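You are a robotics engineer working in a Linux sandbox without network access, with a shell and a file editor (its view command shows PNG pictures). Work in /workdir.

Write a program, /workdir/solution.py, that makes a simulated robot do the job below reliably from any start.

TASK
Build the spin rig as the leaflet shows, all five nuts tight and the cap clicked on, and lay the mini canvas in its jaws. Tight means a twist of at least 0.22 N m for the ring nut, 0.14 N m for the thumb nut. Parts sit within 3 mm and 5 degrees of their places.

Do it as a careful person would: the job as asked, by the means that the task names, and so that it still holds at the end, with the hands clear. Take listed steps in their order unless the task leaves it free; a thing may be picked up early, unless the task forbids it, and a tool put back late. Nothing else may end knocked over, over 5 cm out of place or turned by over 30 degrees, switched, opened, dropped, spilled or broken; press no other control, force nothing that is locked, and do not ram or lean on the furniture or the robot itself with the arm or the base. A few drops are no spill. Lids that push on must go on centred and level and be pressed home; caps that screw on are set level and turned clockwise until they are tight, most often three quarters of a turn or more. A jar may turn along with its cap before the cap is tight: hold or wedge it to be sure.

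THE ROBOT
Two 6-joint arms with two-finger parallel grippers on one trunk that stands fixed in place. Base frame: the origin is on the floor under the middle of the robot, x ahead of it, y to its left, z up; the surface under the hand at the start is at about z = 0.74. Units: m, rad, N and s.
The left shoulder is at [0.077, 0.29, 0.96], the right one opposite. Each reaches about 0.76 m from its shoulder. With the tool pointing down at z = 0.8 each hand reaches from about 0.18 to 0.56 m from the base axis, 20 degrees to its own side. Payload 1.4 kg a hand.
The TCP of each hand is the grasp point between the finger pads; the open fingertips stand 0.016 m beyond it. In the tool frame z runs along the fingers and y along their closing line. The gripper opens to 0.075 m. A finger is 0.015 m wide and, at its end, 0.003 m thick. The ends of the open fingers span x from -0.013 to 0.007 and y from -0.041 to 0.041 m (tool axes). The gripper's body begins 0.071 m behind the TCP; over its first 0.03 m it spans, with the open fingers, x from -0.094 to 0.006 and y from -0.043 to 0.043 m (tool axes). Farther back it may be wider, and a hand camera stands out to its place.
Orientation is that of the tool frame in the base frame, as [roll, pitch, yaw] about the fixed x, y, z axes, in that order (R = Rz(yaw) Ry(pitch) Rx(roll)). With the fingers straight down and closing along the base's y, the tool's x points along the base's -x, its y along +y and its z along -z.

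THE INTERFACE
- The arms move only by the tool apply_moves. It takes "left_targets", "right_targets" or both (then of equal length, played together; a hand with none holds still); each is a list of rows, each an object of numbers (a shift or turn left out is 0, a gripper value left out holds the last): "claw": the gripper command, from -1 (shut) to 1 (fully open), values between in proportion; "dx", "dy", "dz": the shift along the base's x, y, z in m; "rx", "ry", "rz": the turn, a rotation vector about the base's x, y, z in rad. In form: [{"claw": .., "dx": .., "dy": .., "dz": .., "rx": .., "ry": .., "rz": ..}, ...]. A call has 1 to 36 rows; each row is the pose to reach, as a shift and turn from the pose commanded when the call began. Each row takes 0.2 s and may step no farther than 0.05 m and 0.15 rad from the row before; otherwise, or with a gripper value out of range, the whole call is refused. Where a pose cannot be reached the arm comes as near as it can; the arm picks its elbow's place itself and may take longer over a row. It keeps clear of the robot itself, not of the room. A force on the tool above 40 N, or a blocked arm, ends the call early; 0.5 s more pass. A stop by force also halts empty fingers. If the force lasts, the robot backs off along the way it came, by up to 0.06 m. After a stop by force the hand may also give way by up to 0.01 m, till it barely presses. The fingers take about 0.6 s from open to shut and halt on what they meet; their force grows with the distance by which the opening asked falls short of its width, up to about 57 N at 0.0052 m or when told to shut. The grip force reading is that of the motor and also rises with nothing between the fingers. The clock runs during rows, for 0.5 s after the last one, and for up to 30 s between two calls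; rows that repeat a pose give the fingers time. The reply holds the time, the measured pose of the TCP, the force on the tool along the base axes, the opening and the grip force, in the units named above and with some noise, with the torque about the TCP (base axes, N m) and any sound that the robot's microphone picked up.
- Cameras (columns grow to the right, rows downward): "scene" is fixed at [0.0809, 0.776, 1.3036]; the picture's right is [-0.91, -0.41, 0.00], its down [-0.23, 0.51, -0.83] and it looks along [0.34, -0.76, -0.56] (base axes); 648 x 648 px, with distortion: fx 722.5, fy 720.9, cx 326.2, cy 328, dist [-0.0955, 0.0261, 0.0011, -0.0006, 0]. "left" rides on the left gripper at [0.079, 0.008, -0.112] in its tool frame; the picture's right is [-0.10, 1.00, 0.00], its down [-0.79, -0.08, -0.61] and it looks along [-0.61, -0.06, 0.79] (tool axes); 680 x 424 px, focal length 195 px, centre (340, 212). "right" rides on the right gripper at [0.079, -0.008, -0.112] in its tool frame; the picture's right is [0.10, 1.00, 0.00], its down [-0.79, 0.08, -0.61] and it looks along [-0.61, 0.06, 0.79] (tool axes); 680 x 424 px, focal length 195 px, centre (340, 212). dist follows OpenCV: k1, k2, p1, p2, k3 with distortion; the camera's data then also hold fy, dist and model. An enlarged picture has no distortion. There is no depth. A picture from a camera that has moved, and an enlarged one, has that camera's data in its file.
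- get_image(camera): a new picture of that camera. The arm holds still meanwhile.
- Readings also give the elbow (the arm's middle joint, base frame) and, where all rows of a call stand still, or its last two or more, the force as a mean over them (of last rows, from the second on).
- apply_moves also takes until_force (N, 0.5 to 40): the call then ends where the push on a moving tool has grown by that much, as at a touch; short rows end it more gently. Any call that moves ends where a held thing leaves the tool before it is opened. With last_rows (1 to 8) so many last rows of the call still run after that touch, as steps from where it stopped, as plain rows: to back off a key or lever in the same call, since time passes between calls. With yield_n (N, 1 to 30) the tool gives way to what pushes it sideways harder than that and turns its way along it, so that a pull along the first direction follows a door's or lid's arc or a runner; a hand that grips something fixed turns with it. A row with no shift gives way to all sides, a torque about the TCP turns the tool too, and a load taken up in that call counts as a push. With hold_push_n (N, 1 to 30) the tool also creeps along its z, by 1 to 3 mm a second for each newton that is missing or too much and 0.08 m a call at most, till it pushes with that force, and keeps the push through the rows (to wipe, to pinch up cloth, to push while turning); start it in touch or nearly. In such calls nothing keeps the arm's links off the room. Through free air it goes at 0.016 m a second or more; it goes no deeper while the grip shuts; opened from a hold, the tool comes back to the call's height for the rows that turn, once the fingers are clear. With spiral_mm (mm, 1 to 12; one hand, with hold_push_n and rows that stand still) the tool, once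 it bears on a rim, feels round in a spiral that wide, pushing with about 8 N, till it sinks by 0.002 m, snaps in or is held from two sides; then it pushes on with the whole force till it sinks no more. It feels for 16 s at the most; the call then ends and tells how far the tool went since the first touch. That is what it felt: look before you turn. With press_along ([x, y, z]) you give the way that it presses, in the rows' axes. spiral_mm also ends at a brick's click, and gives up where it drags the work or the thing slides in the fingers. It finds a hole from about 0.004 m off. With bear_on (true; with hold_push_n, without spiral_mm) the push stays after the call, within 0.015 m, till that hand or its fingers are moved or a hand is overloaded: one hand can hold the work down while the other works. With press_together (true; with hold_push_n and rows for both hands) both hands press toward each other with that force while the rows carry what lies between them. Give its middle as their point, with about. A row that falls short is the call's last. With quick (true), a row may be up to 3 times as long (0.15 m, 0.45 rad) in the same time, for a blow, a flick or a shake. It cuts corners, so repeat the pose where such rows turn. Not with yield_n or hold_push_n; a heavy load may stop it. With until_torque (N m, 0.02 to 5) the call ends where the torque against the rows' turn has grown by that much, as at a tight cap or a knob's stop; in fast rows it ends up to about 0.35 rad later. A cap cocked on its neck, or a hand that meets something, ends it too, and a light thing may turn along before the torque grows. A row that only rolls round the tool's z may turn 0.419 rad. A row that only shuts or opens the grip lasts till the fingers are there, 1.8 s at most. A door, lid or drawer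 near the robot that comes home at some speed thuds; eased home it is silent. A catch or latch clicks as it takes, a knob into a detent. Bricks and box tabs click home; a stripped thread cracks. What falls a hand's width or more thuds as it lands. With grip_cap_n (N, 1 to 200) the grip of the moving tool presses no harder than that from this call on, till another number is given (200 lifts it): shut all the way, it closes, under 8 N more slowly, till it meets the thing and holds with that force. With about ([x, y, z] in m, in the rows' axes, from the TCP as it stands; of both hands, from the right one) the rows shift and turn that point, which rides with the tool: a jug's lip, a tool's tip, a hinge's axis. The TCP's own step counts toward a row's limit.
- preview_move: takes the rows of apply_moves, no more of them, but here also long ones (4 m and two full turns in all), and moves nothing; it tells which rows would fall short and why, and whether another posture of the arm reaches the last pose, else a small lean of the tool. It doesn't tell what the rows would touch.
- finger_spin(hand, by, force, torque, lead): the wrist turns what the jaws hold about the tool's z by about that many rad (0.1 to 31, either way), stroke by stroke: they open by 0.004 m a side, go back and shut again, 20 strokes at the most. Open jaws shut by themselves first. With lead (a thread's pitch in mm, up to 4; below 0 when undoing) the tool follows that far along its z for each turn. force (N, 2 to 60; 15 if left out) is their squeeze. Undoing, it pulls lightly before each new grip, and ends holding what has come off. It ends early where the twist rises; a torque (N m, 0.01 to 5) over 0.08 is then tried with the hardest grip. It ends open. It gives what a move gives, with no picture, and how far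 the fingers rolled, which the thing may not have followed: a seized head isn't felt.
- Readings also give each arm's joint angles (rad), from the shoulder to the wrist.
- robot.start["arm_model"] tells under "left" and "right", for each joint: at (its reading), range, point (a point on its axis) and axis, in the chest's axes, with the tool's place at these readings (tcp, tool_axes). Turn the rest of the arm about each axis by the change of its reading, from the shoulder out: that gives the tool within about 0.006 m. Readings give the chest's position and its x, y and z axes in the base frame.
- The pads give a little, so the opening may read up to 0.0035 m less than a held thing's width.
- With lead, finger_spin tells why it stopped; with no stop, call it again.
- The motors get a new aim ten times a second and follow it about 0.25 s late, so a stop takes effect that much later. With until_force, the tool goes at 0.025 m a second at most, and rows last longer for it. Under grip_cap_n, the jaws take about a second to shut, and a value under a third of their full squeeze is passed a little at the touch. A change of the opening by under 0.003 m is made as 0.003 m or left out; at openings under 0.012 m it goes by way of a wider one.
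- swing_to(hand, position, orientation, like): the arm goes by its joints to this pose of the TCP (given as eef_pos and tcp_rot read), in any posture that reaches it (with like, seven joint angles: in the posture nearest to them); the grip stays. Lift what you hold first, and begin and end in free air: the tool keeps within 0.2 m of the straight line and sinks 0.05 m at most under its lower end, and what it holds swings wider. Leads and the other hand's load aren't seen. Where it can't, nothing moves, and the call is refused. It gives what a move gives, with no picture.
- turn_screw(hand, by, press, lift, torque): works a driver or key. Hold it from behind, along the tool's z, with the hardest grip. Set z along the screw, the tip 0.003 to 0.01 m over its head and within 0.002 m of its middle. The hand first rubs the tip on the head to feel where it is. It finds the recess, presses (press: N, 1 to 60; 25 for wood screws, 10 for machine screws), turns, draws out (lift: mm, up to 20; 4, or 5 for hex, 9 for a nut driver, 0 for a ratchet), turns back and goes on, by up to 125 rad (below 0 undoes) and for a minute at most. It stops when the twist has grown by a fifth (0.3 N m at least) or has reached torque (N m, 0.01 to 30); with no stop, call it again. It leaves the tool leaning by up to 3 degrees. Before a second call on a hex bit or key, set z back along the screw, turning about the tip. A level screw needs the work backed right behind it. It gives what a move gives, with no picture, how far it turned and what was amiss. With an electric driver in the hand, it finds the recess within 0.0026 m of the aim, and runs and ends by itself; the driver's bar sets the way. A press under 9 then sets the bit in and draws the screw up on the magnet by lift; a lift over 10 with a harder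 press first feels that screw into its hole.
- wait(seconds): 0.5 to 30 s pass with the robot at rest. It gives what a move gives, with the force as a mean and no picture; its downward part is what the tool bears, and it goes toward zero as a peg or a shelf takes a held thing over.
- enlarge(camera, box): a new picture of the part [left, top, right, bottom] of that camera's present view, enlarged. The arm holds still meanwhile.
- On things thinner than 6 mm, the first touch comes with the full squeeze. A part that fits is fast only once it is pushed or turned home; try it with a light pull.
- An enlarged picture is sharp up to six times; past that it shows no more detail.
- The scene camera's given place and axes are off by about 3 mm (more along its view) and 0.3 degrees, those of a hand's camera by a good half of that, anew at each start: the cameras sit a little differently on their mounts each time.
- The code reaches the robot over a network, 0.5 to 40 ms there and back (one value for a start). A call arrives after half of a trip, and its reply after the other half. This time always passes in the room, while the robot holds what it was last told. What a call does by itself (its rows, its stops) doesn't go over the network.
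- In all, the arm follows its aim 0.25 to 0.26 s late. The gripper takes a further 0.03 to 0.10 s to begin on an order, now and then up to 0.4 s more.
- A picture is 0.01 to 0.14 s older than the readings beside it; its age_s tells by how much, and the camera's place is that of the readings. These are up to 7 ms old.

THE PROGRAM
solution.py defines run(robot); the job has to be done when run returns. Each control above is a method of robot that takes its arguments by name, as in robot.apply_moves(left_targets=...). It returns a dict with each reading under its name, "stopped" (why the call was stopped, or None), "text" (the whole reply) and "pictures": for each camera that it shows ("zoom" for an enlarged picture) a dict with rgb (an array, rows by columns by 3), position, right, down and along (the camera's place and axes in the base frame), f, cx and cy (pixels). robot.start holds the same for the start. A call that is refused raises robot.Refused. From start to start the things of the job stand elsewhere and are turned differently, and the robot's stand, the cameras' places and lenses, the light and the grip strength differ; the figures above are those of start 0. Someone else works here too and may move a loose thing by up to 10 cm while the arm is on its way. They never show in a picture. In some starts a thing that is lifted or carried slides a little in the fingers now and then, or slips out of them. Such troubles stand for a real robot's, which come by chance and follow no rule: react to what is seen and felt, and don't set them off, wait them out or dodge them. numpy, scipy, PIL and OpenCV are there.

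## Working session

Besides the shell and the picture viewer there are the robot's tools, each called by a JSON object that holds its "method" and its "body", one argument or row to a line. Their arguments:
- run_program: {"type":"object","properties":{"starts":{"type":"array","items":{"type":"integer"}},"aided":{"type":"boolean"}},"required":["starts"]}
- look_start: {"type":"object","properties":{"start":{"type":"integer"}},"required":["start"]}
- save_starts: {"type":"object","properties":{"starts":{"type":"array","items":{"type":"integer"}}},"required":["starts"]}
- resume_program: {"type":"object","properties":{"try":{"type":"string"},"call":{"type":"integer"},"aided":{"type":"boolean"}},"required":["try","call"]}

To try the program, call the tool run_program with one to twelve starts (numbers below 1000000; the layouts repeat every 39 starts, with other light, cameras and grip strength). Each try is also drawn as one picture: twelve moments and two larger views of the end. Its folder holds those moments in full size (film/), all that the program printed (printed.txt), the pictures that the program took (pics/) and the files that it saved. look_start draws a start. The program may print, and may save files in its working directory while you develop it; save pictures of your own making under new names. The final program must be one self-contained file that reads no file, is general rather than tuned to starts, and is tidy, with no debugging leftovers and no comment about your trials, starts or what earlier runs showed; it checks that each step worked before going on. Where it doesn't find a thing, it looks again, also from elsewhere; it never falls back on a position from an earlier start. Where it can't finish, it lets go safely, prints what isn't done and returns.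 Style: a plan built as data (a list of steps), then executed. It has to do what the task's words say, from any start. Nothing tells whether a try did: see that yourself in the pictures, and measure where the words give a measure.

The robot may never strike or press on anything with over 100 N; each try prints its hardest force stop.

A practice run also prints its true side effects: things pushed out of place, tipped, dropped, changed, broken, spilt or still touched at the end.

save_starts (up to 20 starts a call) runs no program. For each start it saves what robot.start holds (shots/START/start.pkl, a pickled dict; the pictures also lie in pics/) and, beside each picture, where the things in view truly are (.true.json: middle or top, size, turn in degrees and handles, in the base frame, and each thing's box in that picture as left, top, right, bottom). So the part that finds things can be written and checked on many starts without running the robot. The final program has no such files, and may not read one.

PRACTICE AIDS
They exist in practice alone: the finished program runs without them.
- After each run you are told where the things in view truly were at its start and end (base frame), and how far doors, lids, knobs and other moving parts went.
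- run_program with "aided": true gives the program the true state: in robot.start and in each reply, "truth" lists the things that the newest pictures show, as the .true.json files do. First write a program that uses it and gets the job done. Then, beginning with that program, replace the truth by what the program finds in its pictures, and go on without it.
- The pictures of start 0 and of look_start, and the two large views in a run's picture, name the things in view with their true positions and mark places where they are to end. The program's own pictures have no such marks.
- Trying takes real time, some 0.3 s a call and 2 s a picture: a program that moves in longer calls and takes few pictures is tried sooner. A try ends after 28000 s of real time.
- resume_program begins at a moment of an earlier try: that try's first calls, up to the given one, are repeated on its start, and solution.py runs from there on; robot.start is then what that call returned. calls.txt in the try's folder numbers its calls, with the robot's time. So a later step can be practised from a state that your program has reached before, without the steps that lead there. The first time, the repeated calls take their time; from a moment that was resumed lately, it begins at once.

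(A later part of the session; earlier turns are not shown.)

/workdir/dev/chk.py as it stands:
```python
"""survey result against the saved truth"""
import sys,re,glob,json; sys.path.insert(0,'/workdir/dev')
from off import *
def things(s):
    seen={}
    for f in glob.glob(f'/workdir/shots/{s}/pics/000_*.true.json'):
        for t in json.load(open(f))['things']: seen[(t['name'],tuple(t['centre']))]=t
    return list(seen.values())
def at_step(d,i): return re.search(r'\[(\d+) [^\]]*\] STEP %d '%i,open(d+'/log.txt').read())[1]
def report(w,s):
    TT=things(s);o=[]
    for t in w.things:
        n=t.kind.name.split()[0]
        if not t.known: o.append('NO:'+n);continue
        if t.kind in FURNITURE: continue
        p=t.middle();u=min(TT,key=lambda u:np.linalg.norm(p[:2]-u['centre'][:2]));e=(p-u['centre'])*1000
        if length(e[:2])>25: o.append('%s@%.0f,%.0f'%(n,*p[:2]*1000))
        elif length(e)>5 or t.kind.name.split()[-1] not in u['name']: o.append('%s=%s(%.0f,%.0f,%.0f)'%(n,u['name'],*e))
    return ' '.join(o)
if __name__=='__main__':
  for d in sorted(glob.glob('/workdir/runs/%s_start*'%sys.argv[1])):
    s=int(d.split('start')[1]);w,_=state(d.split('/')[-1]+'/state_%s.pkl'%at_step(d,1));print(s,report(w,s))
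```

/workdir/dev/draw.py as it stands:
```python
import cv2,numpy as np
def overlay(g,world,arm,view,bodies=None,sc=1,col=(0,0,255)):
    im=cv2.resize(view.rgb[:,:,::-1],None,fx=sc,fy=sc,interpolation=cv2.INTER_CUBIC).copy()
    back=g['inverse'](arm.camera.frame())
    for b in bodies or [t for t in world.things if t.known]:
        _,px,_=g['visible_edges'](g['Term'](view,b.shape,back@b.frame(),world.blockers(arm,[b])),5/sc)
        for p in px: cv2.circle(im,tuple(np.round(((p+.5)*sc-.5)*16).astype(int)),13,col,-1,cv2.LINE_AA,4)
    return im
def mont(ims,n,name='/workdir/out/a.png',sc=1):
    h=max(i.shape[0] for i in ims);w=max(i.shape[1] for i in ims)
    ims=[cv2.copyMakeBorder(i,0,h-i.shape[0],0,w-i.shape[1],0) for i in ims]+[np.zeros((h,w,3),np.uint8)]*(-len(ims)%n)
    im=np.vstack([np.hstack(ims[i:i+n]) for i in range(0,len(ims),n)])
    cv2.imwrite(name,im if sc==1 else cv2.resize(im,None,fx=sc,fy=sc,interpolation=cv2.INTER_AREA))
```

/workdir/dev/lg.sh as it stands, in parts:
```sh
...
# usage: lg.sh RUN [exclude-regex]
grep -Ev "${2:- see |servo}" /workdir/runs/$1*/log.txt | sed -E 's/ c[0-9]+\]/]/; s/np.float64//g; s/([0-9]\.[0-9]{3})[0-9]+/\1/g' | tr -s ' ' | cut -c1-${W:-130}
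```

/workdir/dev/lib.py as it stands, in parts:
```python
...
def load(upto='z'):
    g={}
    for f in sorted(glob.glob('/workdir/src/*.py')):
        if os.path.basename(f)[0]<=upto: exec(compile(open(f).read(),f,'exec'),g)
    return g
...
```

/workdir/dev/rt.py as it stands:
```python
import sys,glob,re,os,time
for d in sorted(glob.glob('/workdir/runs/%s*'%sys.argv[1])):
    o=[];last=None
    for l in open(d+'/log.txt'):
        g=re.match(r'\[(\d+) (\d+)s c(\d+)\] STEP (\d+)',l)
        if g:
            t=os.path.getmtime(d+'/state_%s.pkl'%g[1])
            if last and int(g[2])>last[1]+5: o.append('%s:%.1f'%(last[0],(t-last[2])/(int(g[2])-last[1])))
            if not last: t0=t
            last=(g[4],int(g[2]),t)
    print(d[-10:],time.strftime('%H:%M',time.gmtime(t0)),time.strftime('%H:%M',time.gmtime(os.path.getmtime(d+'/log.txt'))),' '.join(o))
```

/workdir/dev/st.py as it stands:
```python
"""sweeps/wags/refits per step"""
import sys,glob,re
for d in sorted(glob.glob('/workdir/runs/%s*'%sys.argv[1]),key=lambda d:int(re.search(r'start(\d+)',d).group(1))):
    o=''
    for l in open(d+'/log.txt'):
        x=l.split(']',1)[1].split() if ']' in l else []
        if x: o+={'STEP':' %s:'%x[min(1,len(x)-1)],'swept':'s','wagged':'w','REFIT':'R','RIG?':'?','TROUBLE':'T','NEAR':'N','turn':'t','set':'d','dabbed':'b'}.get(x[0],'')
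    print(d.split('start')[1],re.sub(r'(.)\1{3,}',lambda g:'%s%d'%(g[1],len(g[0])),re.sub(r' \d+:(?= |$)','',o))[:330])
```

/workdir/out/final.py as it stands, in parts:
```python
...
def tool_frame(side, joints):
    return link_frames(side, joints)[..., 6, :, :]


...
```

```bash
cd /workdir; cat src/b_shape.py src/c_view.py
```

```text
# ---------------------------------------------------------------- shapes

class Shape:
    """A rigid thing as convex solids, which hide and collide, and the edges it shows. Sizes are given in mm."""

    def __init__(self):
        self.drums, self.hulls, self.corners = [], [], []
        self.circles, self.lines, self.sides = [], [], []

    def circle(self, radius, z, x=0.0, y=0.0):
        self.circles.append(np.array([x, y, z, radius]) * MM)
        return self

    def drum(self, radius, z0, z1, x=0.0, y=0.0, rims='both', sides=True):
        drum = np.array([x, y, radius, z0, z1]) * MM
        self.drums.append(drum)
        if sides:
            self.sides.append(drum)
        for z in {'both': (z0, z1), 'top': (z1,), 'foot': (z0,), 'none': ()}[rims]:
            self.circle(radius, z, x, y)
        return self

    def line(self, a, b):
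        self.lines.append(np.array([a, b], float) * MM)
        return self

    def hull(self, corners):
        corners = np.array(corners, float) * MM
        self.hulls.append(np.unique(np.round(ConvexHull(corners).equations, 7), axis=0))
        self.corners.append(corners)
        return self

    def prism(self, outline, y0, y1):
        """A convex outline of (x, z) corners drawn out along y."""
        for (xa, za), (xb, zb) in zip(outline, outline[1:] + outline[:1]):
            self.line((xa, y0, za), (xa, y1, za))
            for y in (y0, y1):
                self.line((xa, y, za), (xb, y, zb))
        return self.hull([(x, y, z) for x, z in outline for y in (y0, y1)])

    def block(self, x0, x1, y0, y1, z0, z1):
        """A box whose edges are not looked for."""
        return self.hull(list(itertools.product((x0, x1), (y0, y1), (z0, z1))))

    def box(self, x0, x1, y0, y1, z0, z1):
        return self.prism([(x0, z0), (x1, z0), (x1, z1), (x0, z1)], y0, y1)

    def edges(self, eye, spacing):
        """Points on all edges that an eye at this place may see, with their directions."""
        points, ways = [], []
        for x, y, z, radius in self.circles:
            count = int(np.clip(2 * np.pi * radius / spacing, 10, 120))
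            a = (np.arange(count) + 0.5) * 2 * np.pi / count
            points.append(np.c_[x + radius * np.cos(a), y + radius * np.sin(a), np.full(count, z)])
            ways.append(np.c_[-np.sin(a), np.cos(a), np.zeros(count)])
        lines = list(self.lines)
        for x, y, radius, z0, z1 in self.sides:
            away = np.hypot(eye[0] - x, eye[1] - y)
            if away > radius * 1.05:
                for side in (-1, 1):
                    a = np.arctan2(eye[1] - y, eye[0] - x) + side * np.arccos(radius / away)
                    lines.append(np.array([[x + radius * np.cos(a), y + radius * np.sin(a), z] for z in (z0, z1)]))
        for a, b in lines:
            count = int(np.clip(length(b - a) / spacing, 1, 50))
            points.append(a + np.outer((np.arange(count) + 0.5) / count, b - a))
            ways.append(np.tile(unit(b - a), (count, 1)))
        return np.vstack(points), np.vstack(ways)

    def hides(self, eye, points, margin):
        """Which points lie behind the solids, grown by margin, as seen from eye."""
        rays = points - eye
        rays[np.abs(rays) < 1e-9] = 1e-9
        hidden = np.zeros(len(points), bool)
        for x, y, radius, z0, z1 in self.drums:
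            ex, ey = eye[0] - x, eye[1] - y
            a = rays[:, 0] ** 2 + rays[:, 1] ** 2
            b = ex * rays[:, 0] + ey * rays[:, 1]
            root = b * b - a * (ex * ex + ey * ey - (radius + margin) ** 2)
            half = np.sqrt(np.maximum(root, 0))
            ta, tb = (z0 - margin - eye[2]) / rays[:, 2], (z1 + margin - eye[2]) / rays[:, 2]
            enter = np.maximum(np.maximum((-b - half) / a, np.minimum(ta, tb)), 0)
            leave = np.minimum(np.minimum((-b + half) / a, np.maximum(ta, tb)), 1)
            hidden |= (root > 0) & (enter < leave)
        for planes in self.hulls:
            speed = rays @ planes[:, :3].T
            speed[np.abs(speed) < 1e-12] = 1e-12
            t = (margin - planes[:, 3] - planes[:, :3] @ eye) / speed
            enter = np.maximum(np.where(speed < 0, t, 0).max(axis=1), 0)
            leave = np.minimum(np.where(speed > 0, t, 1).min(axis=1), 1)
            hidden |= enter < leave
        return hidden

    def distance(self, points):
        """How far points lie outside the solids, at the least."""
        out = np.full(len(points), np.inf)
        for x, y, radius, z0, z1 in self.drums:
            across = np.hypot(points[:, 0] - x, points[:, 1] - y) - radius
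            along = np.maximum(z0 - points[:, 2], points[:, 2] - z1)
            outside = np.hypot(np.maximum(across, 0), np.maximum(along, 0))
            out = np.minimum(out, outside + np.minimum(np.maximum(across, along), 0))
        for planes in self.hulls:
            out = np.minimum(out, (points @ planes[:, :3].T + planes[:, 3]).max(axis=1))
        return out

    @lru_cache(None)
    def skin(self, spacing):
        """Points all over the solids, about this far apart."""
        points = []
        for x, y, radius, z0, z1 in self.drums:
            heights = np.linspace(z0, z1, int((z1 - z0) / spacing) + 2)
            rings = [(radius, z) for z in heights] + [(r, z) for r in np.arange(0, radius, spacing) for z in (z0, z1)]
            for r, z in rings:
                a = np.linspace(0, 2 * np.pi, max(int(2 * np.pi * r / spacing), 8), endpoint=False)
                points.append(np.c_[x + r * np.cos(a), y + r * np.sin(a), np.full(len(a), z)])
        for corners in self.corners:
            points.insert(0, corners)
            for triangle in corners[ConvexHull(corners).simplices]:
                n = int(np.ptp(triangle, axis=0).max() / spacing) + 1
                points.append(np.array([(i, j, n - i - j) for i in range(n + 1) for j in range(n + 1 - i)]) @ triangle / n)
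        points = np.vstack(points)
        _, first = np.unique(np.round(points / (0.6 * spacing)), axis=0, return_index=True)
        return np.vstack(self.corners + [points[first]])

    @cached_property
    def ball(self):
        """Middle and radius of a ball round the shape."""
        points = np.vstack(self.corners + [[(x + r * np.cos(a), y + r * np.sin(a), z) for a in np.arange(8) * np.pi / 4
                                            for z in (z0, z1)] for x, y, r, z0, z1 in self.drums])
        middle = (points.min(axis=0) + points.max(axis=0)) / 2
        return middle, np.linalg.norm(points - middle, axis=1).max()
# ---------------------------------------------------------------- pictures and edge fitting

class View:
    """A picture with its pinhole camera."""

    def __init__(self, rgb, focal, centre):
        self.rgb, self.focal, self.centre = np.ascontiguousarray(rgb[:, :, :3]), float(focal), np.array(centre, float)
        self.height, self.width = self.rgb.shape[:2]
        self.tone = cv2.GaussianBlur(np.sqrt(self.rgb.astype(np.float32) + 12) * 16, (0, 0), 0.7)

    @classmethod
    def of(cls, picture):
        return cls(picture['rgb'], picture['f'], (picture['cx'] - 0.5, picture['cy'] - 0.5))

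    @cached_property
    def halved(self):
        even = self.rgb[:self.height // 2 * 2, :self.width // 2 * 2]
        return View(cv2.resize(even, None, fx=0.5, fy=0.5, interpolation=cv2.INTER_AREA), self.focal / 2,
                    (self.centre - 0.5) / 2)

    def level(self, halvings):
        return self.halved.level(halvings - 1) if halvings > 0 else self

    def project(self, points):
        return points[..., :2] / np.maximum(points[..., 2:], 1e-3) * self.focal + self.centre

    def rays(self, pixels):
        flat = (np.asarray(pixels, float) - self.centre) / self.focal
        return np.concatenate([flat, np.ones(flat.shape[:-1] + (1,))], axis=-1)

    def holds(self, pixels, border=2):
        return ((pixels[..., 0] > border) & (pixels[..., 0] < self.width - 1 - border)
                & (pixels[..., 1] > border) & (pixels[..., 1] < self.height - 1 - border))

    def steps_across(self, pixels, normals, reach):
        """How sharply the colour changes along each normal, at whole pixels from -reach to reach."""
        offsets = np.arange(-reach - 1, reach + 2)
        tangents = normals[:, ::-1] * (1, -1)
        line = pixels[:, None] + offsets[None, :, None] * normals[:, None]
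        profile = sum(sample(self.tone, line + k * tangents[:, None]) for k in (-1.5, 0, 1.5)) / 3
        return np.linalg.norm(profile[:, 2:] - profile[:, :-2], axis=2) / 2

    def edginess(self, pixels, normals):
        """From 0 to 1, how clearly there is an edge at each of these rows of pixels."""
        contrast = np.linalg.norm(sample(self.tone, pixels + normals) - sample(self.tone, pixels - normals), axis=2)
        return contrast / (contrast + 20)


def sample(image, pixels):
    return cv2.remap(image, pixels.astype(np.float32), None, cv2.INTER_LINEAR, borderMode=cv2.BORDER_REPLICATE)


Term = namedtuple('Term', 'view shape frame blockers')
Term.__doc__ = 'A shape at a pose before the camera of a view; blockers are (shape, pose, margin) of what may hide it.'
Fit = namedtuple('Fit', 'steps information pull support counts')
EDGE_FLOOR = 2.0


def may_cover(a, frame_a, b, frame_b):
    """Whether two shapes before a camera may cover one another."""
    def cone(shape, frame):
        middle = carry(frame, shape.ball[0])
        return unit(middle), np.arcsin(shape.ball[1] / length(middle)) if length(middle) > shape.ball[1] else np.pi
    (way_a, half_a), (way_b, half_b) = cone(a, frame_a), cone(b, frame_b)
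    return way_a @ way_b > np.cos(min(half_a + half_b, np.pi)) - 1e-9


def unhidden(seen, blockers):
    """Which points before the camera no blocker hides."""
    keep = np.ones(len(seen), bool)
    for shape, frame, margin in blockers:
        back = inverse(frame)
        keep &= ~shape.hides(back[:3, 3], carry(back, seen), margin)
    return keep


def visible_edges(term, spacing=5.0):
    """The edge points of a term that are in sight: their places before the camera, pixels and normals."""
    view, shape, frame, blockers = term
    eye = inverse(frame)[:3, 3]
    points, ways = shape.edges(eye, spacing * max(frame[2, 3], 0.05) / view.focal)
    seen, ways = carry(frame, points), ways @ frame[:3, :3].T
    pixels = view.project(seen)
    along = view.project(seen + ways * 0.1 * MM) - pixels
    size = np.linalg.norm(along, axis=1)
    keep = (seen[:, 2] > 0.03) & view.holds(pixels, 3) & (size * seen[:, 2] > 0.025 * MM * view.focal)
    keep[keep] = unhidden(seen[keep], [(shape, frame, -0.15 * MM)] + blockers)
    return seen[keep], pixels[keep], (along[keep] / size[keep, None])[:, ::-1] * (1, -1)


def edge_slopes(view, seen, normals, origin):
    """How far edge points move across their edges, in pixels, when their shape is nudged."""
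    across = normals * view.focal / seen[:, 2:]
    by_shift = np.c_[across, -(across * seen[:, :2]).sum(axis=1) / seen[:, 2]]
    return np.c_[by_shift, np.cross(seen - origin, by_shift)]


def nearest_edges(view, pixels, normals, reach):
    """For each point the offset of the likeliest edge along its normal, and a weight for it."""
    steps = view.steps_across(pixels, normals, reach + 1)
    middle = steps[:, 1:-1]
    peak = (middle >= steps[:, :-2]) & (middle > steps[:, 2:]) & (middle > EDGE_FLOOR)
    offsets = np.arange(-reach, reach + 1)
    merit = peak * middle / (middle + 12) * np.exp(-0.5 * (offsets / (0.7 * reach)) ** 2)
    best = merit.argmax(axis=1)
    rows = np.arange(len(best))
    before, at, after = steps[rows, best], steps[rows, best + 1], steps[rows, best + 2]
    fine = 0.5 * (before - after) / np.minimum(before - 2 * at + after, -1e-6)
    return offsets[best] + np.clip(fine, -0.5, 0.5), (merit[rows, best] > 0) * at / (at + 6)


def fit_edges(terms, cov, rounds, start=None):
    """Nudges the terms till they lie on the edges in their pictures.

    cov tells how far, and how much together, they are expected to be off. rounds lists how often the picture
    is halved and how many of its pixels far an edge is sought.
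    """
    count = len(terms)
    steps = np.zeros((count, 6)) if start is None else np.array(start, float).reshape(count, 6)
    information, pull = np.zeros((count, 6, 6)), np.zeros((count, 6))
    support, counts = np.zeros(count), np.zeros(count, int)
    for halvings, reach in rounds:
        frames, found = [nudged(term.frame, step) for term, step in zip(terms, steps)], []
        for i, term in enumerate(terms):
            view = term.view.level(halvings)
            others = [(other.shape, frames[j], -0.15 * MM) for j, other in enumerate(terms) if j != i
                      and other.view is term.view and may_cover(term.shape, frames[i], other.shape, frames[j])]
            seen, pixels, normals = visible_edges(Term(view, term.shape, frames[i], term.blockers + others),
                                                  3.0 if halvings else 4.0)
            counts[i], support[i], information[i], pull[i] = len(seen), 0, 0, 0
            if len(seen):
                offsets, weights = nearest_edges(view, pixels, normals, reach)
                support[i] = np.mean((weights > 0.3) * (np.abs(offsets) < 1.3))
                slopes = edge_slopes(view, seen, normals, frames[i][:3, 3])
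                found.append((i, slopes, offsets + slopes @ steps[i], weights * min(1.0, np.sqrt(40 / len(seen)))))
        for scale in np.array([1.0, 0.6, 0.4, 0.3]) * max(reach, 3):
            for i, slopes, goal, weights in found:
                trusted = slopes.T * weights / (1 + ((goal - slopes @ steps[i]) / scale) ** 2) ** 2
                information[i], pull[i] = trusted @ slopes, trusted @ goal
            steps = np.linalg.solve(np.eye(6 * count) + cov @ block_diag(*information), cov @ pull.ravel()).reshape(-1, 6)
    return Fit(steps, information, pull, support, counts)


def search_edges(term, cov, rng, draws=700):
    """Draws nudges of one term as cov expects them and narrows down on the one that meets the most edges."""
    best, spread = np.zeros(6), 1.3
    values, vectors = np.linalg.eigh(cov)
    root, place = vectors * np.sqrt(np.maximum(values, 0)), np.zeros(6)
    for _ in range(4):
        frame = nudged(term.frame, best)
        seen, pixels, normals = visible_edges(term._replace(frame=frame))
        if len(seen) < 8:
            break
        stride = len(seen) // 120 + 1
        seen, normals = seen[::stride], normals[::stride]
        wander = spread * np.sqrt(np.mean(np.sum((edge_slopes(term.view, seen, normals, frame[:3, 3]) @ root) ** 2, axis=1)))
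        if wander < 1.0:
            break
        halvings = int(np.clip(np.log2(max(wander, 1) / 3), 0, np.log2(max(np.ptp(pixels, axis=0).max() / 24, 1))))
        view = term.view.level(min(halvings, 3))
        places = place + np.vstack([np.zeros(6), spread * rng.standard_normal((draws, 6))])
        moves = places @ root.T - best
        turned = np.einsum('kij,nj->kni', Rotation.from_rotvec(moves[:, 3:]).as_matrix(), seen - frame[:3, 3])
        spots = view.project(turned + frame[:3, 3] + moves[:, None, :3])
        merit = np.mean(view.edginess(spots, normals), axis=1) - 0.002 * np.sum(places[:, values > 1e-9] ** 2, axis=1)
        place = places[merit.argmax()]
        best, spread = root @ place, spread * 0.45
    return best


def search_all(terms, cov, stride, rng, draws):
    """Searches for one body after the other, each narrowing down the next. stride terms in a row show the same body."""
    start, counts = np.zeros(len(cov)), np.reshape([len(visible_edges(term)[0]) for term in terms], (-1, stride))
    for body in np.argsort(-counts.max(axis=1)):
        index = body * stride + counts[body].argmax()
        own, frames = slice(6 * index, 6 * index + 6), [nudged(term.frame, step) for term, step in zip(terms, start.reshape(-1, 6))]
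        others = [(terms[i].shape, frames[i], 0.0) for i in range(0, len(terms), stride) if i != body * stride
                  and may_cover(terms[i].shape, frames[i], terms[index].shape, frames[index])]
        term = terms[index]._replace(frame=frames[index], blockers=terms[index].blockers + others)
        if counts[body].max() >= 12:
            gain = cov[:, own] @ np.linalg.inv(cov[own, own] + np.diag(doubts(0.02, 0.02, 0.02, 0.02) ** 2))
            start = start + gain @ search_edges(term, cov[own, own], rng, draws)
            cov = cov - 0.93 * gain @ cov[own]
    return start
```

```bash
cd /workdir; python dev/rt.py 056 2>&1 | head -40; nproc; free -g; cat dev/l.py dev/ov.py dev/crop.py dev/ed.py
```

```text
056_start1 01:33 05:40 0:4.0 2:1.9 3:2.4 4:2.3 5:2.4 6:2.7 7:4.9 9:2.9 10:6.2 11:6.9 12:8.9 13:5.6 14:4.8 15:3.3 16:3.1 17:3.7 18:6.4 19:7.5 20:8.0 21:8.7 22:3.2
056_start2 01:33 03:42 0:4.4 2:1.8 3:2.4 4:2.7 5:3.1 6:2.5 7:2.5 9:3.9 10:8.1 11:5.0 12:11.4 13:4.9
056_start3 01:33 02:45 0:2.3 2:1.8 3:2.2 4:2.5 5:2.6 6:2.9 7:3.7 8:2.1 9:3.3 10:5.5 11:4.0 12:10.1
056_start4 01:33 03:18 0:3.9 2:2.2 3:2.5 4:2.6 5:3.1 6:2.3 7:4.1 9:3.8 10:6.7 11:5.4 12:8.8 13:2.8
056_start5 01:33 08:24 0:4.0 2:1.8 3:2.5 4:2.5 5:3.3 6:2.3 7:3.4 9:3.1 10:5.4 11:3.7 12:10.2 13:5.3 14:3.6 15:4.2 16:3.7 17:11.7 18:7.8 19:7.5 20:6.3 21:11.0
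056_start6 01:33 02:48 0:4.6 1:2.1 2:2.4 3:1.8 4:2.1 5:1.9 6:2.4 7:6.9 9:2.9 10:8.1 11:5.7 12:8.1 13:2.7
056_start7 01:33 06:11 0:3.4 2:2.1 3:2.5 4:3.0 5:2.3 6:2.1 7:5.5 9:4.6 10:12.2 11:3.1 12:7.2 13:3.6 14:3.6 15:4.7 16:2.8 17:3.4 18:7.3 19:7.1 20:6.9 21:7.6 22:3.8
056_start8 01:33 04:12 0:4.2 2:1.8 3:2.7 4:2.4 5:2.8 6:2.0 7:6.0 9:4.1 10:7.6 11:5.2 12:7.5 13:7.2
2
               total        used        free      shared  buff/cache   available
Mem:               3           0           3           0           0           3
Swap:              0           0           0
"""l.py RUN from to [seecount]: compact log"""
import sys,glob,re
d=glob.glob('/workdir/runs/%s'%sys.argv[1])[0];a,b=int(sys.argv[2]),int(sys.argv[3]);k=int(sys.argv[4]) if len(sys.argv)>4 else 1;last=None;o=''
for l in open(d+'/log.txt'):
    g=re.match(r'\[(\d+) (\d+)s c(\d+)\] +(.*)',l)
    if not g or not a<=int(g[1])<=b: continue
    x=g[4]
    if x.startswith('see'): x=' '.join(x.split()[2:2+k])
    if x.startswith('bias'): x='b'+re.sub(r' gauge.*','',x[x.index('['):]).replace(' tilt ','t')
    if x.startswith('servo') and 'miss' in o[-90:] and last==g[1]: continue
    if x.startswith('REFIT'): x=re.sub(r'REFIT [a-z ]*','RF',x).replace('0.','.').replace(', ',',')
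    x=re.sub(r'(\d\.\d\d)\d+',r'\1',x);x=re.sub(r' +',' ',x).replace('[ ','[').replace(' ]',']');x=re.sub(r'-?0\.(?=[ \]])','0',x)[:230]
    if g[1]==last and x in o[-600:]: continue
    o+=('\n%s '%g[1] if g[1]!=last else ' ')+x;last=g[1]
print(o)
import sys,glob,cv2; sys.path.insert(0,'/workdir/dev')
from draw import mont
d=glob.glob('/workdir/runs/%s*'%sys.argv[1])[0];fs=sorted(glob.glob(d+'/ov/*.jpg'))
sel=[d+'/ov/%04d.jpg'%int(x) for x in sys.argv[2:]] or fs[-4:]
ims=[cv2.imread(f) for f in sel];mont(ims,1 if ims[0].shape[1]>900 else 2,sc=1 if len(ims)<=4 else .75)
"""crop.py scale half  run:call:x:y ... -> out/a.png (x,y as share of the picture)"""
import sys,glob,cv2,numpy as np; sys.path.insert(0,'/workdir/dev')
from draw import mont
sc,h=float(sys.argv[1]),int(sys.argv[2]);ims=[]
for a in sys.argv[3:]:
    r,c,x,y=a.split(':');im=cv2.imread(__import__('lib').picfile(r,c));X,Y=float(x)*im.shape[1],float(y)*im.shape[0]
    ims.append(cv2.resize(cv2.getRectSubPix(im,(2*h,2*h),(X,Y)),None,fx=sc,fy=sc,interpolation=cv2.INTER_CUBIC))
mont(ims,3,sc=1)
"""tiny editing helper"""
import re
class F:
    def __init__(s,n): s.p='/workdir/src/%s.py'%n if '/' not in n else '/workdir/'+n;s.s=open(s.p).read()
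    def rep(s,a,b,n=1):
        assert s.s.count(a)>=1,(s.p,'missing',a[:60]);assert n!=1 or s.s.count(a)==1,(s.p,'many',a[:60]);s.s=s.s.replace(a,b);return s.save()
    def put(s,name,text):
        """replace def/class name (at any indent) by text"""
        g=list(re.finditer(r'^( *)(def|class) %s\b'%name,s.s,re.M));assert len(g)==1,(s.p,name,len(g));g=g[0]
        e=re.compile(r'\n+(?=^ {0,%d}\S)|\n*\Z'%len(g[1]),re.M).search(s.s,g.end())
        s.s=s.s[:g.start()]+text.strip('\n')+s.s[e.start():] if text else s.s[:g.start()]+s.s[e.end():];return s.save()
    def before(s,name,text):
        g=re.search(r'^( *)(@\w+.*\n *)?(def|class) %s\b'%name,s.s,re.M);s.s=s.s[:g.start()]+text.strip('\n')+('\n\n' if g[1] else '\n\n\n')+s.s[g.start():];return s.save()
    def save(s): open(s.p,'w').write(s.s);return s
```

```bash
cd /workdir; for s in 1 7; do echo start $s; grep -E "STEP|TIGHT|COST" runs/056_start$s/log.txt | sed -E 's/\[([0-9]+) ([0-9]+)s c([0-9]+)\] +/\1 \2s c\3 /' | cut -c1-260 | tr '\n' ';' ; echo; done; cat dev/rt.py
```

```text
start 1
0 0s c1 STEP 0 take stock;30 56s c30 STEP 1 make room for column;30 56s c44 STEP 2 slip on (bearing washer);79 143s c50 STEP 3 slip on (ball cage);115 191s c54 STEP 4 slip on (bearing washer);152 236s c58 STEP 5 slip on (bush);197 288s c60 STEP 6 slip on (splash sleeve);251 349s c64 STEP 7 slip on (hub);288 393s c68 STEP 8 make room for rotor;288 393s c78 STEP 9 slip on (lower bar);320 448s c81 STEP 10 slip on (upper bar);354 496s c85 STEP 11 slip on (wide washer);388 539s c92 STEP 12 screw on (ring nut);494 746s c104 TIGHT 3.4977680575307484 -0.2009747786852513;494 746s c104 STEP 13 click on (cap);532 802s c108 STEP 14 slip on (jaw);564 844s c112 STEP 15 slip on (jaw);594 874s c115 STEP 16 slip on (jaw);625 915s c119 STEP 17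 slip on (jaw);666 966s c122 STEP 18 screw on (thumb nut);814 1281s c135 TIGHT 6.415762871276275 -0.0017056350465095849;814 1281s c135 STEP 19 screw on (thumb nut);962 1594s c148 TIGHT 6.496595011270953 0.09778232794571164;962 1594s c148 STEP 20 screw on (thumb nut);1102 1924s c160 TIGHT 6.363551159963324 0.784561514607398;1102 1924s c160 STEP 21 screw on (thumb nut);1247 2256s c177 TIGHT 6.413854046387526 -0.4640817279164856;1247 2256s c177 STEP 22 lay in (canvas);1294 2330s c186 STEP 23 stand back;1296 2339s c187 COST {'enlarge': array([371. , 223.9,   0. ]), 'swing_to': array([ 9. , 64.1,  6.6]), 'apply_moves': array([  855. , 14165.7,  2332.7]), 'get_image': array([61. , 38.5,  0. ])};
start 7
0 0s c1 STEP 0 take stock;28 50s c28 STEP 1 make room for column;28 50s c35 STEP 2 slip on (bearing washer);67 127s c39 STEP 3 slip on (ball cage);98 172s c42 STEP 4 slip on (bearing washer);196 307s c51 STEP 5 slip on (bush);228 342s c53 STEP 6 slip on (splash sleeve);261 381s c56 STEP 7 slip on (hub);305 439s c60 STEP 8 make room for rotor;305 439s c67 STEP 9 slip on (lower bar);345 500s c71 STEP 10 slip on (upper bar);503 732s c87 STEP 11 slip on (wide washer);531 770s c92 STEP 12 screw on (ring nut);637 975s c104 TIGHT 3.496375701333174 0.12336842975606971;637 975s c104 STEP 13 click on (cap);674 1032s c108 STEP 14 slip on (jaw);706 1075s c112 STEP 15 slip on (jaw);739 1115s c116 STEP 16 slip on (jaw);776 1164s c120 STEP 17 slip on (jaw);807 1201s c122 STEP 18 screw on (thumb nut);961 1526s c139 TIGHT 6.409049540515605 -0.021954786205025806;961 1526s c139 STEP 19 screw on (thumb nut);1125 1863s c159 TIGHT 6.35980393998639 -0.354890422963142;1125 1863s c159 STEP 20 screw on (thumb nut);1305 2212s c180 TIGHT 6.3939899635459065 0.661557441175225;1305 2212s c180 STEP 21 screw on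 (thumb nut);1459 2543s c196 TIGHT 6.411461451386194 -0.9589119872839124;1459 2543s c196 STEP 22 lay in (canvas);1492 2583s c200 STEP 23 stand back;1493 2589s c200 COST {'enlarge': array([451. , 312.6,   0. ]), 'swing_to': array([11. , 67.9, 10.4]), 'apply_moves': array([  967. , 16010.2,  2578.8]), 'get_image': array([64. , 43.9,  0. ])};
import sys,glob,re,os,time
for d in sorted(glob.glob('/workdir/runs/%s*'%sys.argv[1])):
    o=[];last=None
    for l in open(d+'/log.txt'):
        g=re.match(r'\[(\d+) (\d+)s c(\d+)\] STEP (\d+)',l)
        if g:
            t=os.path.getmtime(d+'/state_%s.pkl'%g[1])
            if last and int(g[2])>last[1]+5: o.append('%s:%.1f'%(last[0],(t-last[2])/(int(g[2])-last[1])))
            if not last: t0=t
            last=(g[4],int(g[2]),t)
    print(d[-10:],time.strftime('%H:%M',time.gmtime(t0)),time.strftime('%H:%M',time.gmtime(os.path.getmtime(d+'/log.txt'))),' '.join(o))
```

```bash
cd /workdir; n=$(grep "STEP 19" runs/056_start7/log.txt | sed -E 's/\[([0-9]+) .*/\1/'); sed -n "$n,$((n+90))p" runs/056_start7/calls.txt | cut -c1-110 | awk '{printf "%s | ", $0} NR%2==0 {print ""}' | cut -c1-200
```

```text
961 1525.9 s enlarge | 962 1531.8 s apply_moves | 
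963 1531.8 s get_image | 964 1532.0 s enlarge | 
965 1532.9 s apply_moves | 966 1534.3 s apply_moves | 
967 1535.8 s apply_moves | 968 1535.8 s enlarge | 
969 1537.0 s apply_moves | 970 1537.0 s enlarge | 
971 1538.8 s apply_moves | 972 1538.8 s enlarge | 
973 1540.0 s apply_moves | 974 1540.0 s enlarge | 
975 1541.2 s apply_moves | 976 1541.2 s enlarge | 
977 1542.4 s apply_moves | 978 1544.8 s apply_moves | 
979 1544.9 s enlarge | 980 1552.4 s apply_moves | 
981 1552.4 s get_image | 982 1552.7 s enlarge | 
983 1554.5 s apply_moves | 984 1554.5 s enlarge | 
985 1556.0 s apply_moves | 986 1556.0 s enlarge | 
987 1558.0 s apply_moves | 988 1558.0 s enlarge | 
989 1559.7 s apply_moves | 990 1559.7 s enlarge | 
991 1561.0 s apply_moves | 992 1562.9 s apply_moves | 
993 1562.9 s enlarge | 994 1573.7 s apply_moves | 
995 1574.5 s swing_to | 996 1582.2 s apply_moves | 
997 1582.2 s get_image | 998 1583.4 s apply_moves | 
999 1584.8 s apply_moves | 1000 1586.3 s apply_moves | 
1001 1586.3 s enlarge | 1002 1588.4 s apply_moves | 
1003 1588.4 s enlarge | 1004 1590.6 s apply_moves | 
1005 1594.4 s apply_moves | 1006 1595.1 s apply_moves | 
1007 1597.0 s apply_moves | 1008 1597.1 s enlarge | 
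1009 1602.6 s apply_moves | 1010 1607.2 s apply_moves | 
1011 1607.2 s get_image | 1012 1607.5 s enlarge | 
1013 1608.4 s apply_moves | 1014 1609.8 s apply_moves | 
1015 1611.3 s apply_moves | 1016 1611.3 s enlarge | 
1017 1613.3 s apply_moves | 1018 1613.3 s enlarge | 
1019 1614.6 s apply_moves | 1020 1614.7 s enlarge | 
1021 1615.8 s apply_moves | 1022 1622.8 s apply_moves | 
1023 1623.7 s apply_moves | 1024 1629.8 s apply_moves | 
1025 1631.0 s apply_moves | 1026 1631.0 s enlarge | 
1027 1632.3 s apply_moves | 1028 1632.3 s enlarge | 
1029 1633.5 s apply_moves | 1030 1642.8 s apply_moves | 
1031 1643.8 s apply_moves | 1032 1644.7 s apply_moves | 
1033 1650.9 s apply_moves | 1034 1652.1 s apply_moves | 
1035 1652.1 s enlarge | 1036 1653.4 s apply_moves | 
1037 1653.5 s enlarge | 1038 1654.7 s apply_moves | 
1039 1662.0 s apply_moves | 1040 1663.0 s apply_moves | 
1041 1663.9 s apply_moves | 1042 1670.0 s apply_moves | 
1043 1671.2 s apply_moves | 1044 1671.2 s enlarge | 
1045 1672.5 s apply_moves | 1046 1672.5 s enlarge | 
1047 1673.9 s apply_moves | 1048 1673.9 s enlarge | 
1049 1675.1 s apply_moves | 1050 1681.6 s apply_moves | 
1051 1682.6 s apply_moves | 
```

```bash
cd /workdir; python dev/ov.py 056_start5 1248 1250 1266 1356; python dev/l.py 056_start5 1225 1275 3 | cut -c1-170; ls runs/056_start5/pics | head -5; du -sh runs; df -h /workdir | tail -1
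```

```text
1225 jaw:0.75/283:0.3 bar:0.77/115:0.3 nut:0.78/83:0.4 servo [0.4 -0.4 -2.1] tilt 0.3
1227 jaw:0.71/284:0.4 bar:0.79/112:0.5 nut:0.84/83:0.8 servo [-0.5 0.2 -1.5] tilt 0.2
1228 shut 18.6 of 19.6
1229 stroke 135 of 135 Tz 0.10 0.12 h 5.9
1232 jaw:0.74/288:1.8 bar:0.82/107:1.4 nut:0.74/85:1.6 servo [-1.4 0.4 2.2] tilt 0.5
1234 jaw:0.72/275:1.3 bar:0.83/108:1.3 nut:0.78/85:1.4 servo [-0.5 1.2 0.7] tilt 0.4
1235 shut 18.6 of 19.6
1236 stroke 134 of 135 Tz 0.08 0.12 h 5.2
1239 jaw:0.76/291:1.9 bar:0.79/106:1.6 nut:0.69/85:1.6 servo [-0.5 -0.3 1.4] tilt 0.3
1240 shut 18.6 of 19.6
1241 stroke 134 of 135 Tz 0.05 0.12 h 4.6
1244 jaw:0.76/287:1.6 bar:0.76/110:1.0 nut:0.71/85:1.6 servo [0.5 1.6 1.3] tilt 0.8
1246 jaw:0.76/267:2.0 bar:0.78/109:1.9 nut:0.64/85:1.9 servo [0 2.5 1.1] tilt 0.4
1248 jaw:0.76/281:0.6 bar:0.78/110:0.5 nut:0.73/83:0.7 servo [-2. 0.6 -0.6] tilt 0.3
1250 jaw:0.75/276:0.4 bar:0.77/111:0.4 nut:0.84/87:0.4 servo [3.5 4.4 4.1] tilt 1.0 TROUBLE EXC Trouble('the fingers did not get round the thumb nut') @ screw_on:27 tight
1251 spin 1 3.18 0.0
1254 bar:0.68/143:0.5 bar:0.79/109:0.5 board:0.83/235:1.1
1255 nut:0.76/83:0.7 jaw:0.70/272:0.7 bar:0.80/129:0.4
1259 jaw:0.76/253:0.4 bar:0.76/118:0.4 bar:1.00/70:0.3 servo [0.6 -0.6 0.1] tilt 0.3
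1261 jaw:0.76/282:0.3 bar:0.77/111:0.3 nut:0.76/85:0.3 servo [0.1 0.7 -0.5] tilt 0.2
1262 shut 18.6 of 19.6
1263 stroke 150 of 150 Tz 0.13 0.13 h 4.2
1266 jaw:0.39/287:1.8 bar:0.80/106:1.5 nut:0.64/85:1.9 RIG? 0 0.55
1267 jaw:0.44/290:1.2 bar:0.94/109:2.0 nut:0.71/84:1.4 servo [-1.2 0.9 0.7] tilt 2.1
1269 jaw:0.38/286:1.5 bar:0.84/108:2.0 nut:0.64/85:1.6
1270 jaw:0.47/296:1.2 bar:0.99/108:0.7 nut:0.65/85:1.4 servo [-0.5 -0.6 0.4] tilt 0.6
1271 shut 18.6 of 19.6
1272 stroke 149 of 150 Tz 0.05 0.14 h 3.7
1275 jaw:0.36/280:5.4 bar:0.87/122:1.5 nut:0.76/70:6.4
000_left.json
000_left.png
000_right.json
000_right.png
000_scene.json
4.7G	runs
/dev/vda        252G  6.4G   75G   8% /
```

View /workdir/out/a.png

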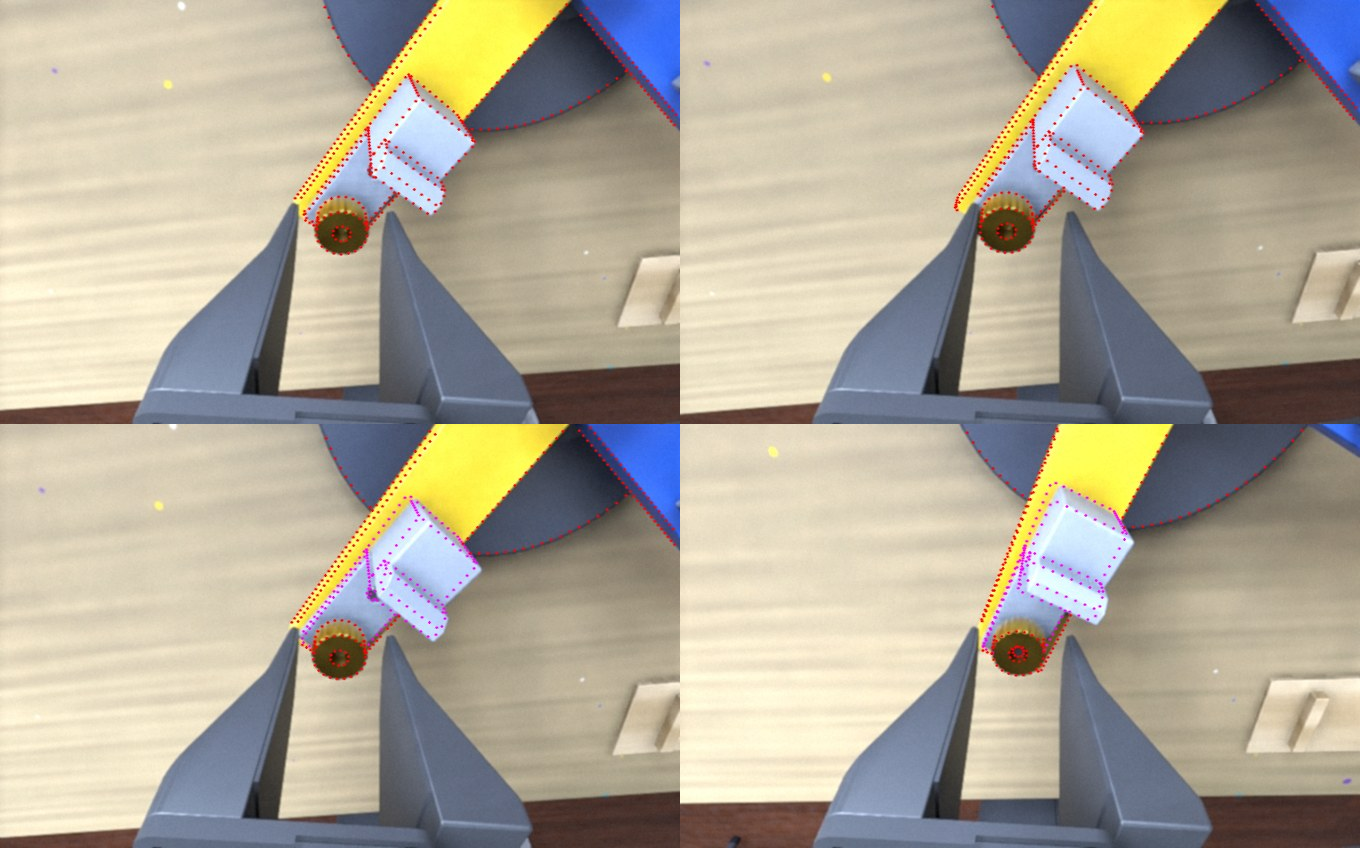

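```bash
cd /workdir; cat > /tmp/a.py <<'E'
import sys; sys.path.insert(0,'dev')
import numpy as np,lib
m=lib.load();np.set_printoptions(suppress=True,linewidth=200,precision=1)
for s in (1,5,7):
    L=[l.split() for l in open('runs/056_start%d/lags.txt'%s)]
    side=np.array([l[0] for l in L]);A=np.array([l[1:] for l in L],float);n=A[:,0];q,dq,lag,last,err=[A[:,1+6*i:7+6*i] for i in range(5)]
    e=np.array([1000*np.linalg.norm((m.tool_frame(sd,a+b)-m.tool_frame(sd,a))[:3,3]) for sd,a,b in zip(side,q,err)])
    small=n<=2
    for part in np.array_split(np.arange(len(n)),5):
        k=part[small[part]];b=part[~small[part]]
        print(s,len(k),'small med %.1f p90 %.1f max %.1f'%(np.median(e[k]),np.percentile(e[k],90),e[k].max()),'| big',len(b),'med %.1f p90 %.1f'%(np.median(e[b]),np.percentile(e[b],90)),'rms j',1000*np.sqrt((err[k]**2).mean(0)),1000*np.sqrt((err[b]**2).mean(0)))
    if s==5:
        for i in np.flatnonzero(small&(e>5.5))[-2:]:
            for j in range(i-4,i+1): print(j,side[j][0],int(n[j]),'dq',dq[j]*1000,'lag',lag[j]*1000,'err',err[j]*1000,'%.1f'%e[j])
E
python /tmp/a.py
```

```text
Traceback (most recent call last):
  File "/tmp/a.py", line 7, in <module>
    e=np.array([1000*np.linalg.norm((m.tool_frame(sd,a+b)-m.tool_frame(sd,a))[:3,3]) for sd,a,b in zip(side,q,err)])
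                                     ^^^^^^^^^^^^
AttributeError: 'dict' object has no attribute 'tool_frame'
```

```bash
cd /workdir; sed -i 's/import numpy as np,lib/import numpy as np,hooks/; s/m=lib.load()/m=hooks.module()/' /tmp/a.py; python /tmp/a.py
```

```text
1 24 small med 1.4 p90 3.1 max 6.1 | big 46 med 1.4 p90 2.9 rms j [1.2 2.8 6.7 3.7 2.5 1.3] [1.8 5.2 8.3 6.2 2.7 2.6]
1 21 small med 1.3 p90 2.5 max 3.5 | big 49 med 1.5 p90 2.5 rms j [1.6 2.5 5.3 4.9 1.7 3. ] [2.9 3.4 4.1 4.8 3.3 3. ]
1 16 small med 0.9 p90 2.9 max 3.9 | big 54 med 1.1 p90 2.4 rms j [1.8 3.1 4.7 2.5 1.7 2.3] [2.5 3.6 4.2 3.4 2.4 2.9]
1 20 small med 1.3 p90 2.0 max 3.1 | big 50 med 1.1 p90 2.3 rms j [2.4 2.3 3.8 4.  2.1 2.6] [2.7 2.9 4.5 4.  2.  3.1]
1 14 small med 1.2 p90 1.9 max 2.5 | big 55 med 1.4 p90 2.4 rms j [1.5 2.8 2.8 4.  4.4 6.9] [3.4 3.5 4.  5.2 2.  5. ]
5 24 small med 1.3 p90 2.5 max 6.1 | big 79 med 1.4 p90 3.2 rms j [2.3 3.  4.  3.3 2.3 2.8] [2.6 3.9 4.6 4.6 3.7 3.6]
5 32 small med 1.6 p90 2.7 max 3.0 | big 71 med 1.7 p90 3.1 rms j [1.4 3.7 5.5 4.6 2.2 1.4] [2.2 4.3 6.9 5.7 4.  2.2]
5 52 small med 1.4 p90 2.5 max 3.1 | big 51 med 1.5 p90 2.5 rms j [1.8 4.9 8.9 5.7 2.1 2.4] [2.2 4.8 5.8 4.9 3.1 2.7]
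5 48 small med 1.3 p90 2.0 max 6.5 | big 55 med 1.8 p90 3.3 rms j [ 2.   2.2  4.5  3.   1.7 17.5] [4.1 3.3 5.3 5.1 3.7 3.1]
5 68 small med 1.5 p90 3.3 max 17.5 | big 35 med 1.6 p90 4.2 rms j [ 1.7  6.3 16.1  7.7  2.4  2. ] [ 3.1 14.9 32.9  8.7  9.   5.1]
434 l 1 dq [ -1.5 -12.   17.4 -11.7 -10.5  -6.1] lag [  1.5 -30.2   5.5 -12.6 -10.3  -5.9] err [ 1.  -3.   6.5  4.4 -2.  -1.4] 2.8
435 l 1 dq [  3.  -15.3  25.5 -21.2  10.5  17.3] lag [  7.3 -25.8  -1.7  -5.2   5.9   8. ] err [-1.2 -6.4 12.6 -3.8  1.9  0.6] 2.1
436 l 1 dq [ 1.5  7.3 -9.8  8.4 -1.2 -0.9] lag [  7.1  23.8 -14.7   0.9  -0.7   1.7] err [-0.9 -0.4  0.3  5.4 -0.4 -0.4] 1.3
437 l 2 dq [  6.7 -16.9  -1.8  25.4  -4.    4.3] lag [  8.9 -22.1 -22.9  10.8   1.5  11.2] err [ -2.7 -10.2   8.2  -5.1  -3.9  -2.7] 3.3
438 l 2 dq [  18.4  229.3 -419.   299.8   44.   -52.6] lag [  7.3  51.1 -52.   37.5  17.5  -4.8] err [ -1.  -26.6 106.4 -33.2  -9.7  -1.8] 17.5
437 l 2 dq [  6.7 -16.9  -1.8  25.4  -4.    4.3] lag [  8.9 -22.1 -22.9  10.8   1.5  11.2] err [ -2.7 -10.2   8.2  -5.1  -3.9  -2.7] 3.3
438 l 2 dq [  18.4  229.3 -419.   299.8   44.   -52.6] lag [  7.3  51.1 -52.   37.5  17.5  -4.8] err [ -1.  -26.6 106.4 -33.2  -9.7  -1.8] 17.5
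439 l 3 dq [   5.6 -224.7  391.7 -239.1   16.4  141.9] lag [  7.1 -35.   25.4 -26.    6.5   8.6] err [ -1.2   4.5 -16.8  16.9   3.8   1.3] 2.2
440 l 1 dq [ 14.1 -34.5  57.5 -25.5  14.7  42.1] lag [  6.8 -23.2  -4.4  -0.7  12.1  11.6] err [ 0.2 -7.7 16.  -9.8 -3.6 -2.5] 1.3
441 l 1 dq [ -2.3 -17.5 -42.1  24.9  -7.3 -10.5] lag [  2.8 -17.8  18.5 -11.5 -11.9  -1.5] err [  1.6 -13.2 -36.2  20.2   0.9  -4.9] 16.5
7 23 small med 1.3 p90 2.1 max 3.0 | big 58 med 1.2 p90 2.6 rms j [1.4 3.4 4.  3.5 2.5 1.8] [1.9 3.7 4.6 4.6 2.5 2.8]
7 35 small med 1.2 p90 2.1 max 2.8 | big 46 med 1.5 p90 3.1 rms j [1.7 1.8 3.2 3.4 2.5 2.3] [2.6 3.4 3.9 4.2 4.4 3.2]
7 21 small med 0.8 p90 1.5 max 4.9 | big 59 med 1.3 p90 2.4 rms j [1.2 2.3 5.5 3.3 1.6 3. ] [2.1 3.2 4.6 4.  2.6 3. ]
7 24 small med 0.9 p90 2.0 max 2.7 | big 56 med 1.2 p90 2.4 rms j [1.1 2.4 5.4 3.8 1.8 2. ] [2.2 3.3 4.6 4.1 3.3 3.6]
7 29 small med 0.9 p90 1.8 max 2.2 | big 51 med 1.3 p90 2.4 rms j [1.3 2.5 4.2 3.9 1.4 1.8] [2.2 3.3 4.4 5.9 1.6 4.3]
```

```bash
cd /workdir; ls runs/056_start5 | grep -v state_ | head -20; ls runs/056_start5/pics | grep -c true; cat dev/lib.py; python dev/st.py 056 | cut -c1-250; cat dev/replay.py | head -45
```

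```text
calls.txt
film
film.png
lags.txt
log.txt
ov
pics
printed.txt
solution.py
src
0
import glob,os,pickle,json,sys,time
def load(upto='z'):
    g={}
    for f in sorted(glob.glob('/workdir/src/*.py')):
        if os.path.basename(f)[0]<=upto: exec(compile(open(f).read(),f,'exec'),g)
    return g
def loadpic(path):
    import cv2
    c=json.load(open(path[:-4]+'.json'));c['rgb']=cv2.imread(path)[:,:,::-1].copy();return c
def picfile(run,call):
    d=glob.glob('/workdir/runs/%s'%run)[0]
    cs=[int(l.split()[0]) for l in open(d+'/calls.txt') if l.split()[-1] in('enlarge','get_image')]
    fs=sorted((f for f in glob.glob(d+'/pics/*.png') if int(os.path.basename(f).split('_')[0])),key=lambda f:int(os.path.basename(f).split('_')[0]))
    return fs[len(fs)-len(cs)+cs.index(int(call))]
1  2:RTR 3:s 4:s 5:s 6:?ss 7:ss 10:s 11:s 12:s 13:ss 14:s 17:s 18:R 20:R 21:st 22:tR
2  3:s 5:s 6:s 7:NRNTss 9:s 10:sw 12:s 13:R4sRsRTRs13TdRTR4sRs14TdRNTT
3  3:s 4:s 5:s 6:ss 7:s 8:RRRd 10:s 12:Rs 13:T6
4  2:s 3:s 5:s 7:s 9:s 10:s 11:s 12:t 13:RTRRs4RsRs4RRsTdRNT4
5  2:sss 3:s 4:s 5:ss 7:s 9:RRR 10:Rw 12:RRRt 13:RsRsssRTRTdR6sss 15:s 17:RRsRssRssRs9??RsR 18:RRR 19:Rt?? 20:tRT?24Tt 21:Rs15Ts4?s11?s??s11TdRRRs4RsRsRs9TRsssRs?s5R?ssRsssRsTdRRs14RRsTRsssRs?s10RsT 22:dRR
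6  2:s 3:RTs 4:s 5:TsR 7:s4 10:sw 11:s 12:st 13:RRTRRTdRT4 14:T6
7  2:s 3:s 4:s5RTs4 7:sss 9:s 10:sw15Tw11 12:R 13:Rss 14:sR 15:s 18:Rt 19:t 20:Rt 21:Rt 22:R
8  3:s 4:s 5:s 7:s4 9:sw 10:s 11:s 12:st 13:RRs4RsRs4RT?6Rs15TdRT4
"""replays the survey on the recorded pictures of runs"""
import sys; sys.path.insert(0,'/workdir/dev')
from chk import *
import lib,os,time,itertools
class Out(Exception): pass
def replay(d):
    run=d.split('/')[-1];w,_=state(run+'/state_0.pkl');mounts=[a.camera.local.copy() for a in w.arms]
    fs=[f for f in sorted(glob.glob(d+'/pics/*.png')) if '/000_' not in f]
    for a,f in zip(w.arms,fs):
        a.picture=lambda box=None,f=f:View.of(lib.loadpic(f));find_camera(w,a)
    fs=list(itertools.takewhile(lambda f:'zoom' not in f,fs[2:]))[:-1]
    groups=[list(g) for _,g in itertools.groupby(fs,key=lambda f:'left' in f)];used=[0];allshots=[]
    def tour(world,vp):
        if len(groups)<2: raise Out
        shots=[];used[0]+=1
        for i,a in enumerate(w.arms):
            for f in groups.pop(0):
                p=lib.loadpic(f);cam=pose(p['position'],Rotation.from_matrix(np.column_stack([p['right'],p['down'],p['along']])).as_matrix())
                q=solve_joints(a.side,cam@inverse(mounts[i]));a.take_stance(q,np.sign(q-a.motors),0.075);v=View.of(p);a.picture=lambda box=None:v
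                shots+=m.look_round(w,a)
            a.take_stance(a.in_range(a.joints_for(PARK[a.side])),np.zeros(6),0.075)
        allshots.extend(shots)
        return shots
    m.tour=tour;t=time.process_time()
    try: m.survey(w,[t for t in w.things if t.kind in KIT])
    except Out: pass
    return w,allshots,used[0],time.process_time()-t
def report(w,s):
    TT=things(s);o=[];K=[t for t in w.things if t.known and t.kind in KIT]
    P=np.array([t.middle() for t in K]);U=[min(TT,key=lambda u:np.linalg.norm(p[:2]-u['centre'][:2])) for p in P];E=(P-[u['centre'] for u in U])*1000
    ok=np.linalg.norm(E,axis=1)<20;A=np.c_[P[:,:2],np.ones(len(P))];E-=A@np.linalg.lstsq(A[ok],E[ok],rcond=None)[0]
    for t,u,e,p in zip(K,U,E,P):
        n=t.kind.name.split()[0]
        if length(e[:2])>25: o.append('%s@%.0f,%.0f'%(n[0] if n=='thumb' else n,*p[:2]*1000))
        elif length(e)>4 or t.kind.name.split()[-1] not in u['name']: o.append('%s=%s(%.0f,%.0f,%.0f)'%(n,u['name'],*e))
    return ' '.join(['NO:'+t.kind.name for t in w.things if not t.known]+o)
def one(d):
    s=int(d.split('start')[1]);w,sh,n,t=replay(d);return '%d stages %d cpu %.0f %s'%(s,n,t,report(w,s%39))
if __name__=='__main__':
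    from multiprocessing import Pool
    for l in Pool(2).imap(one,[d for a in sys.argv[1:] for d in sorted(glob.glob('/workdir/runs/%s*'%a))]): print(l)
```

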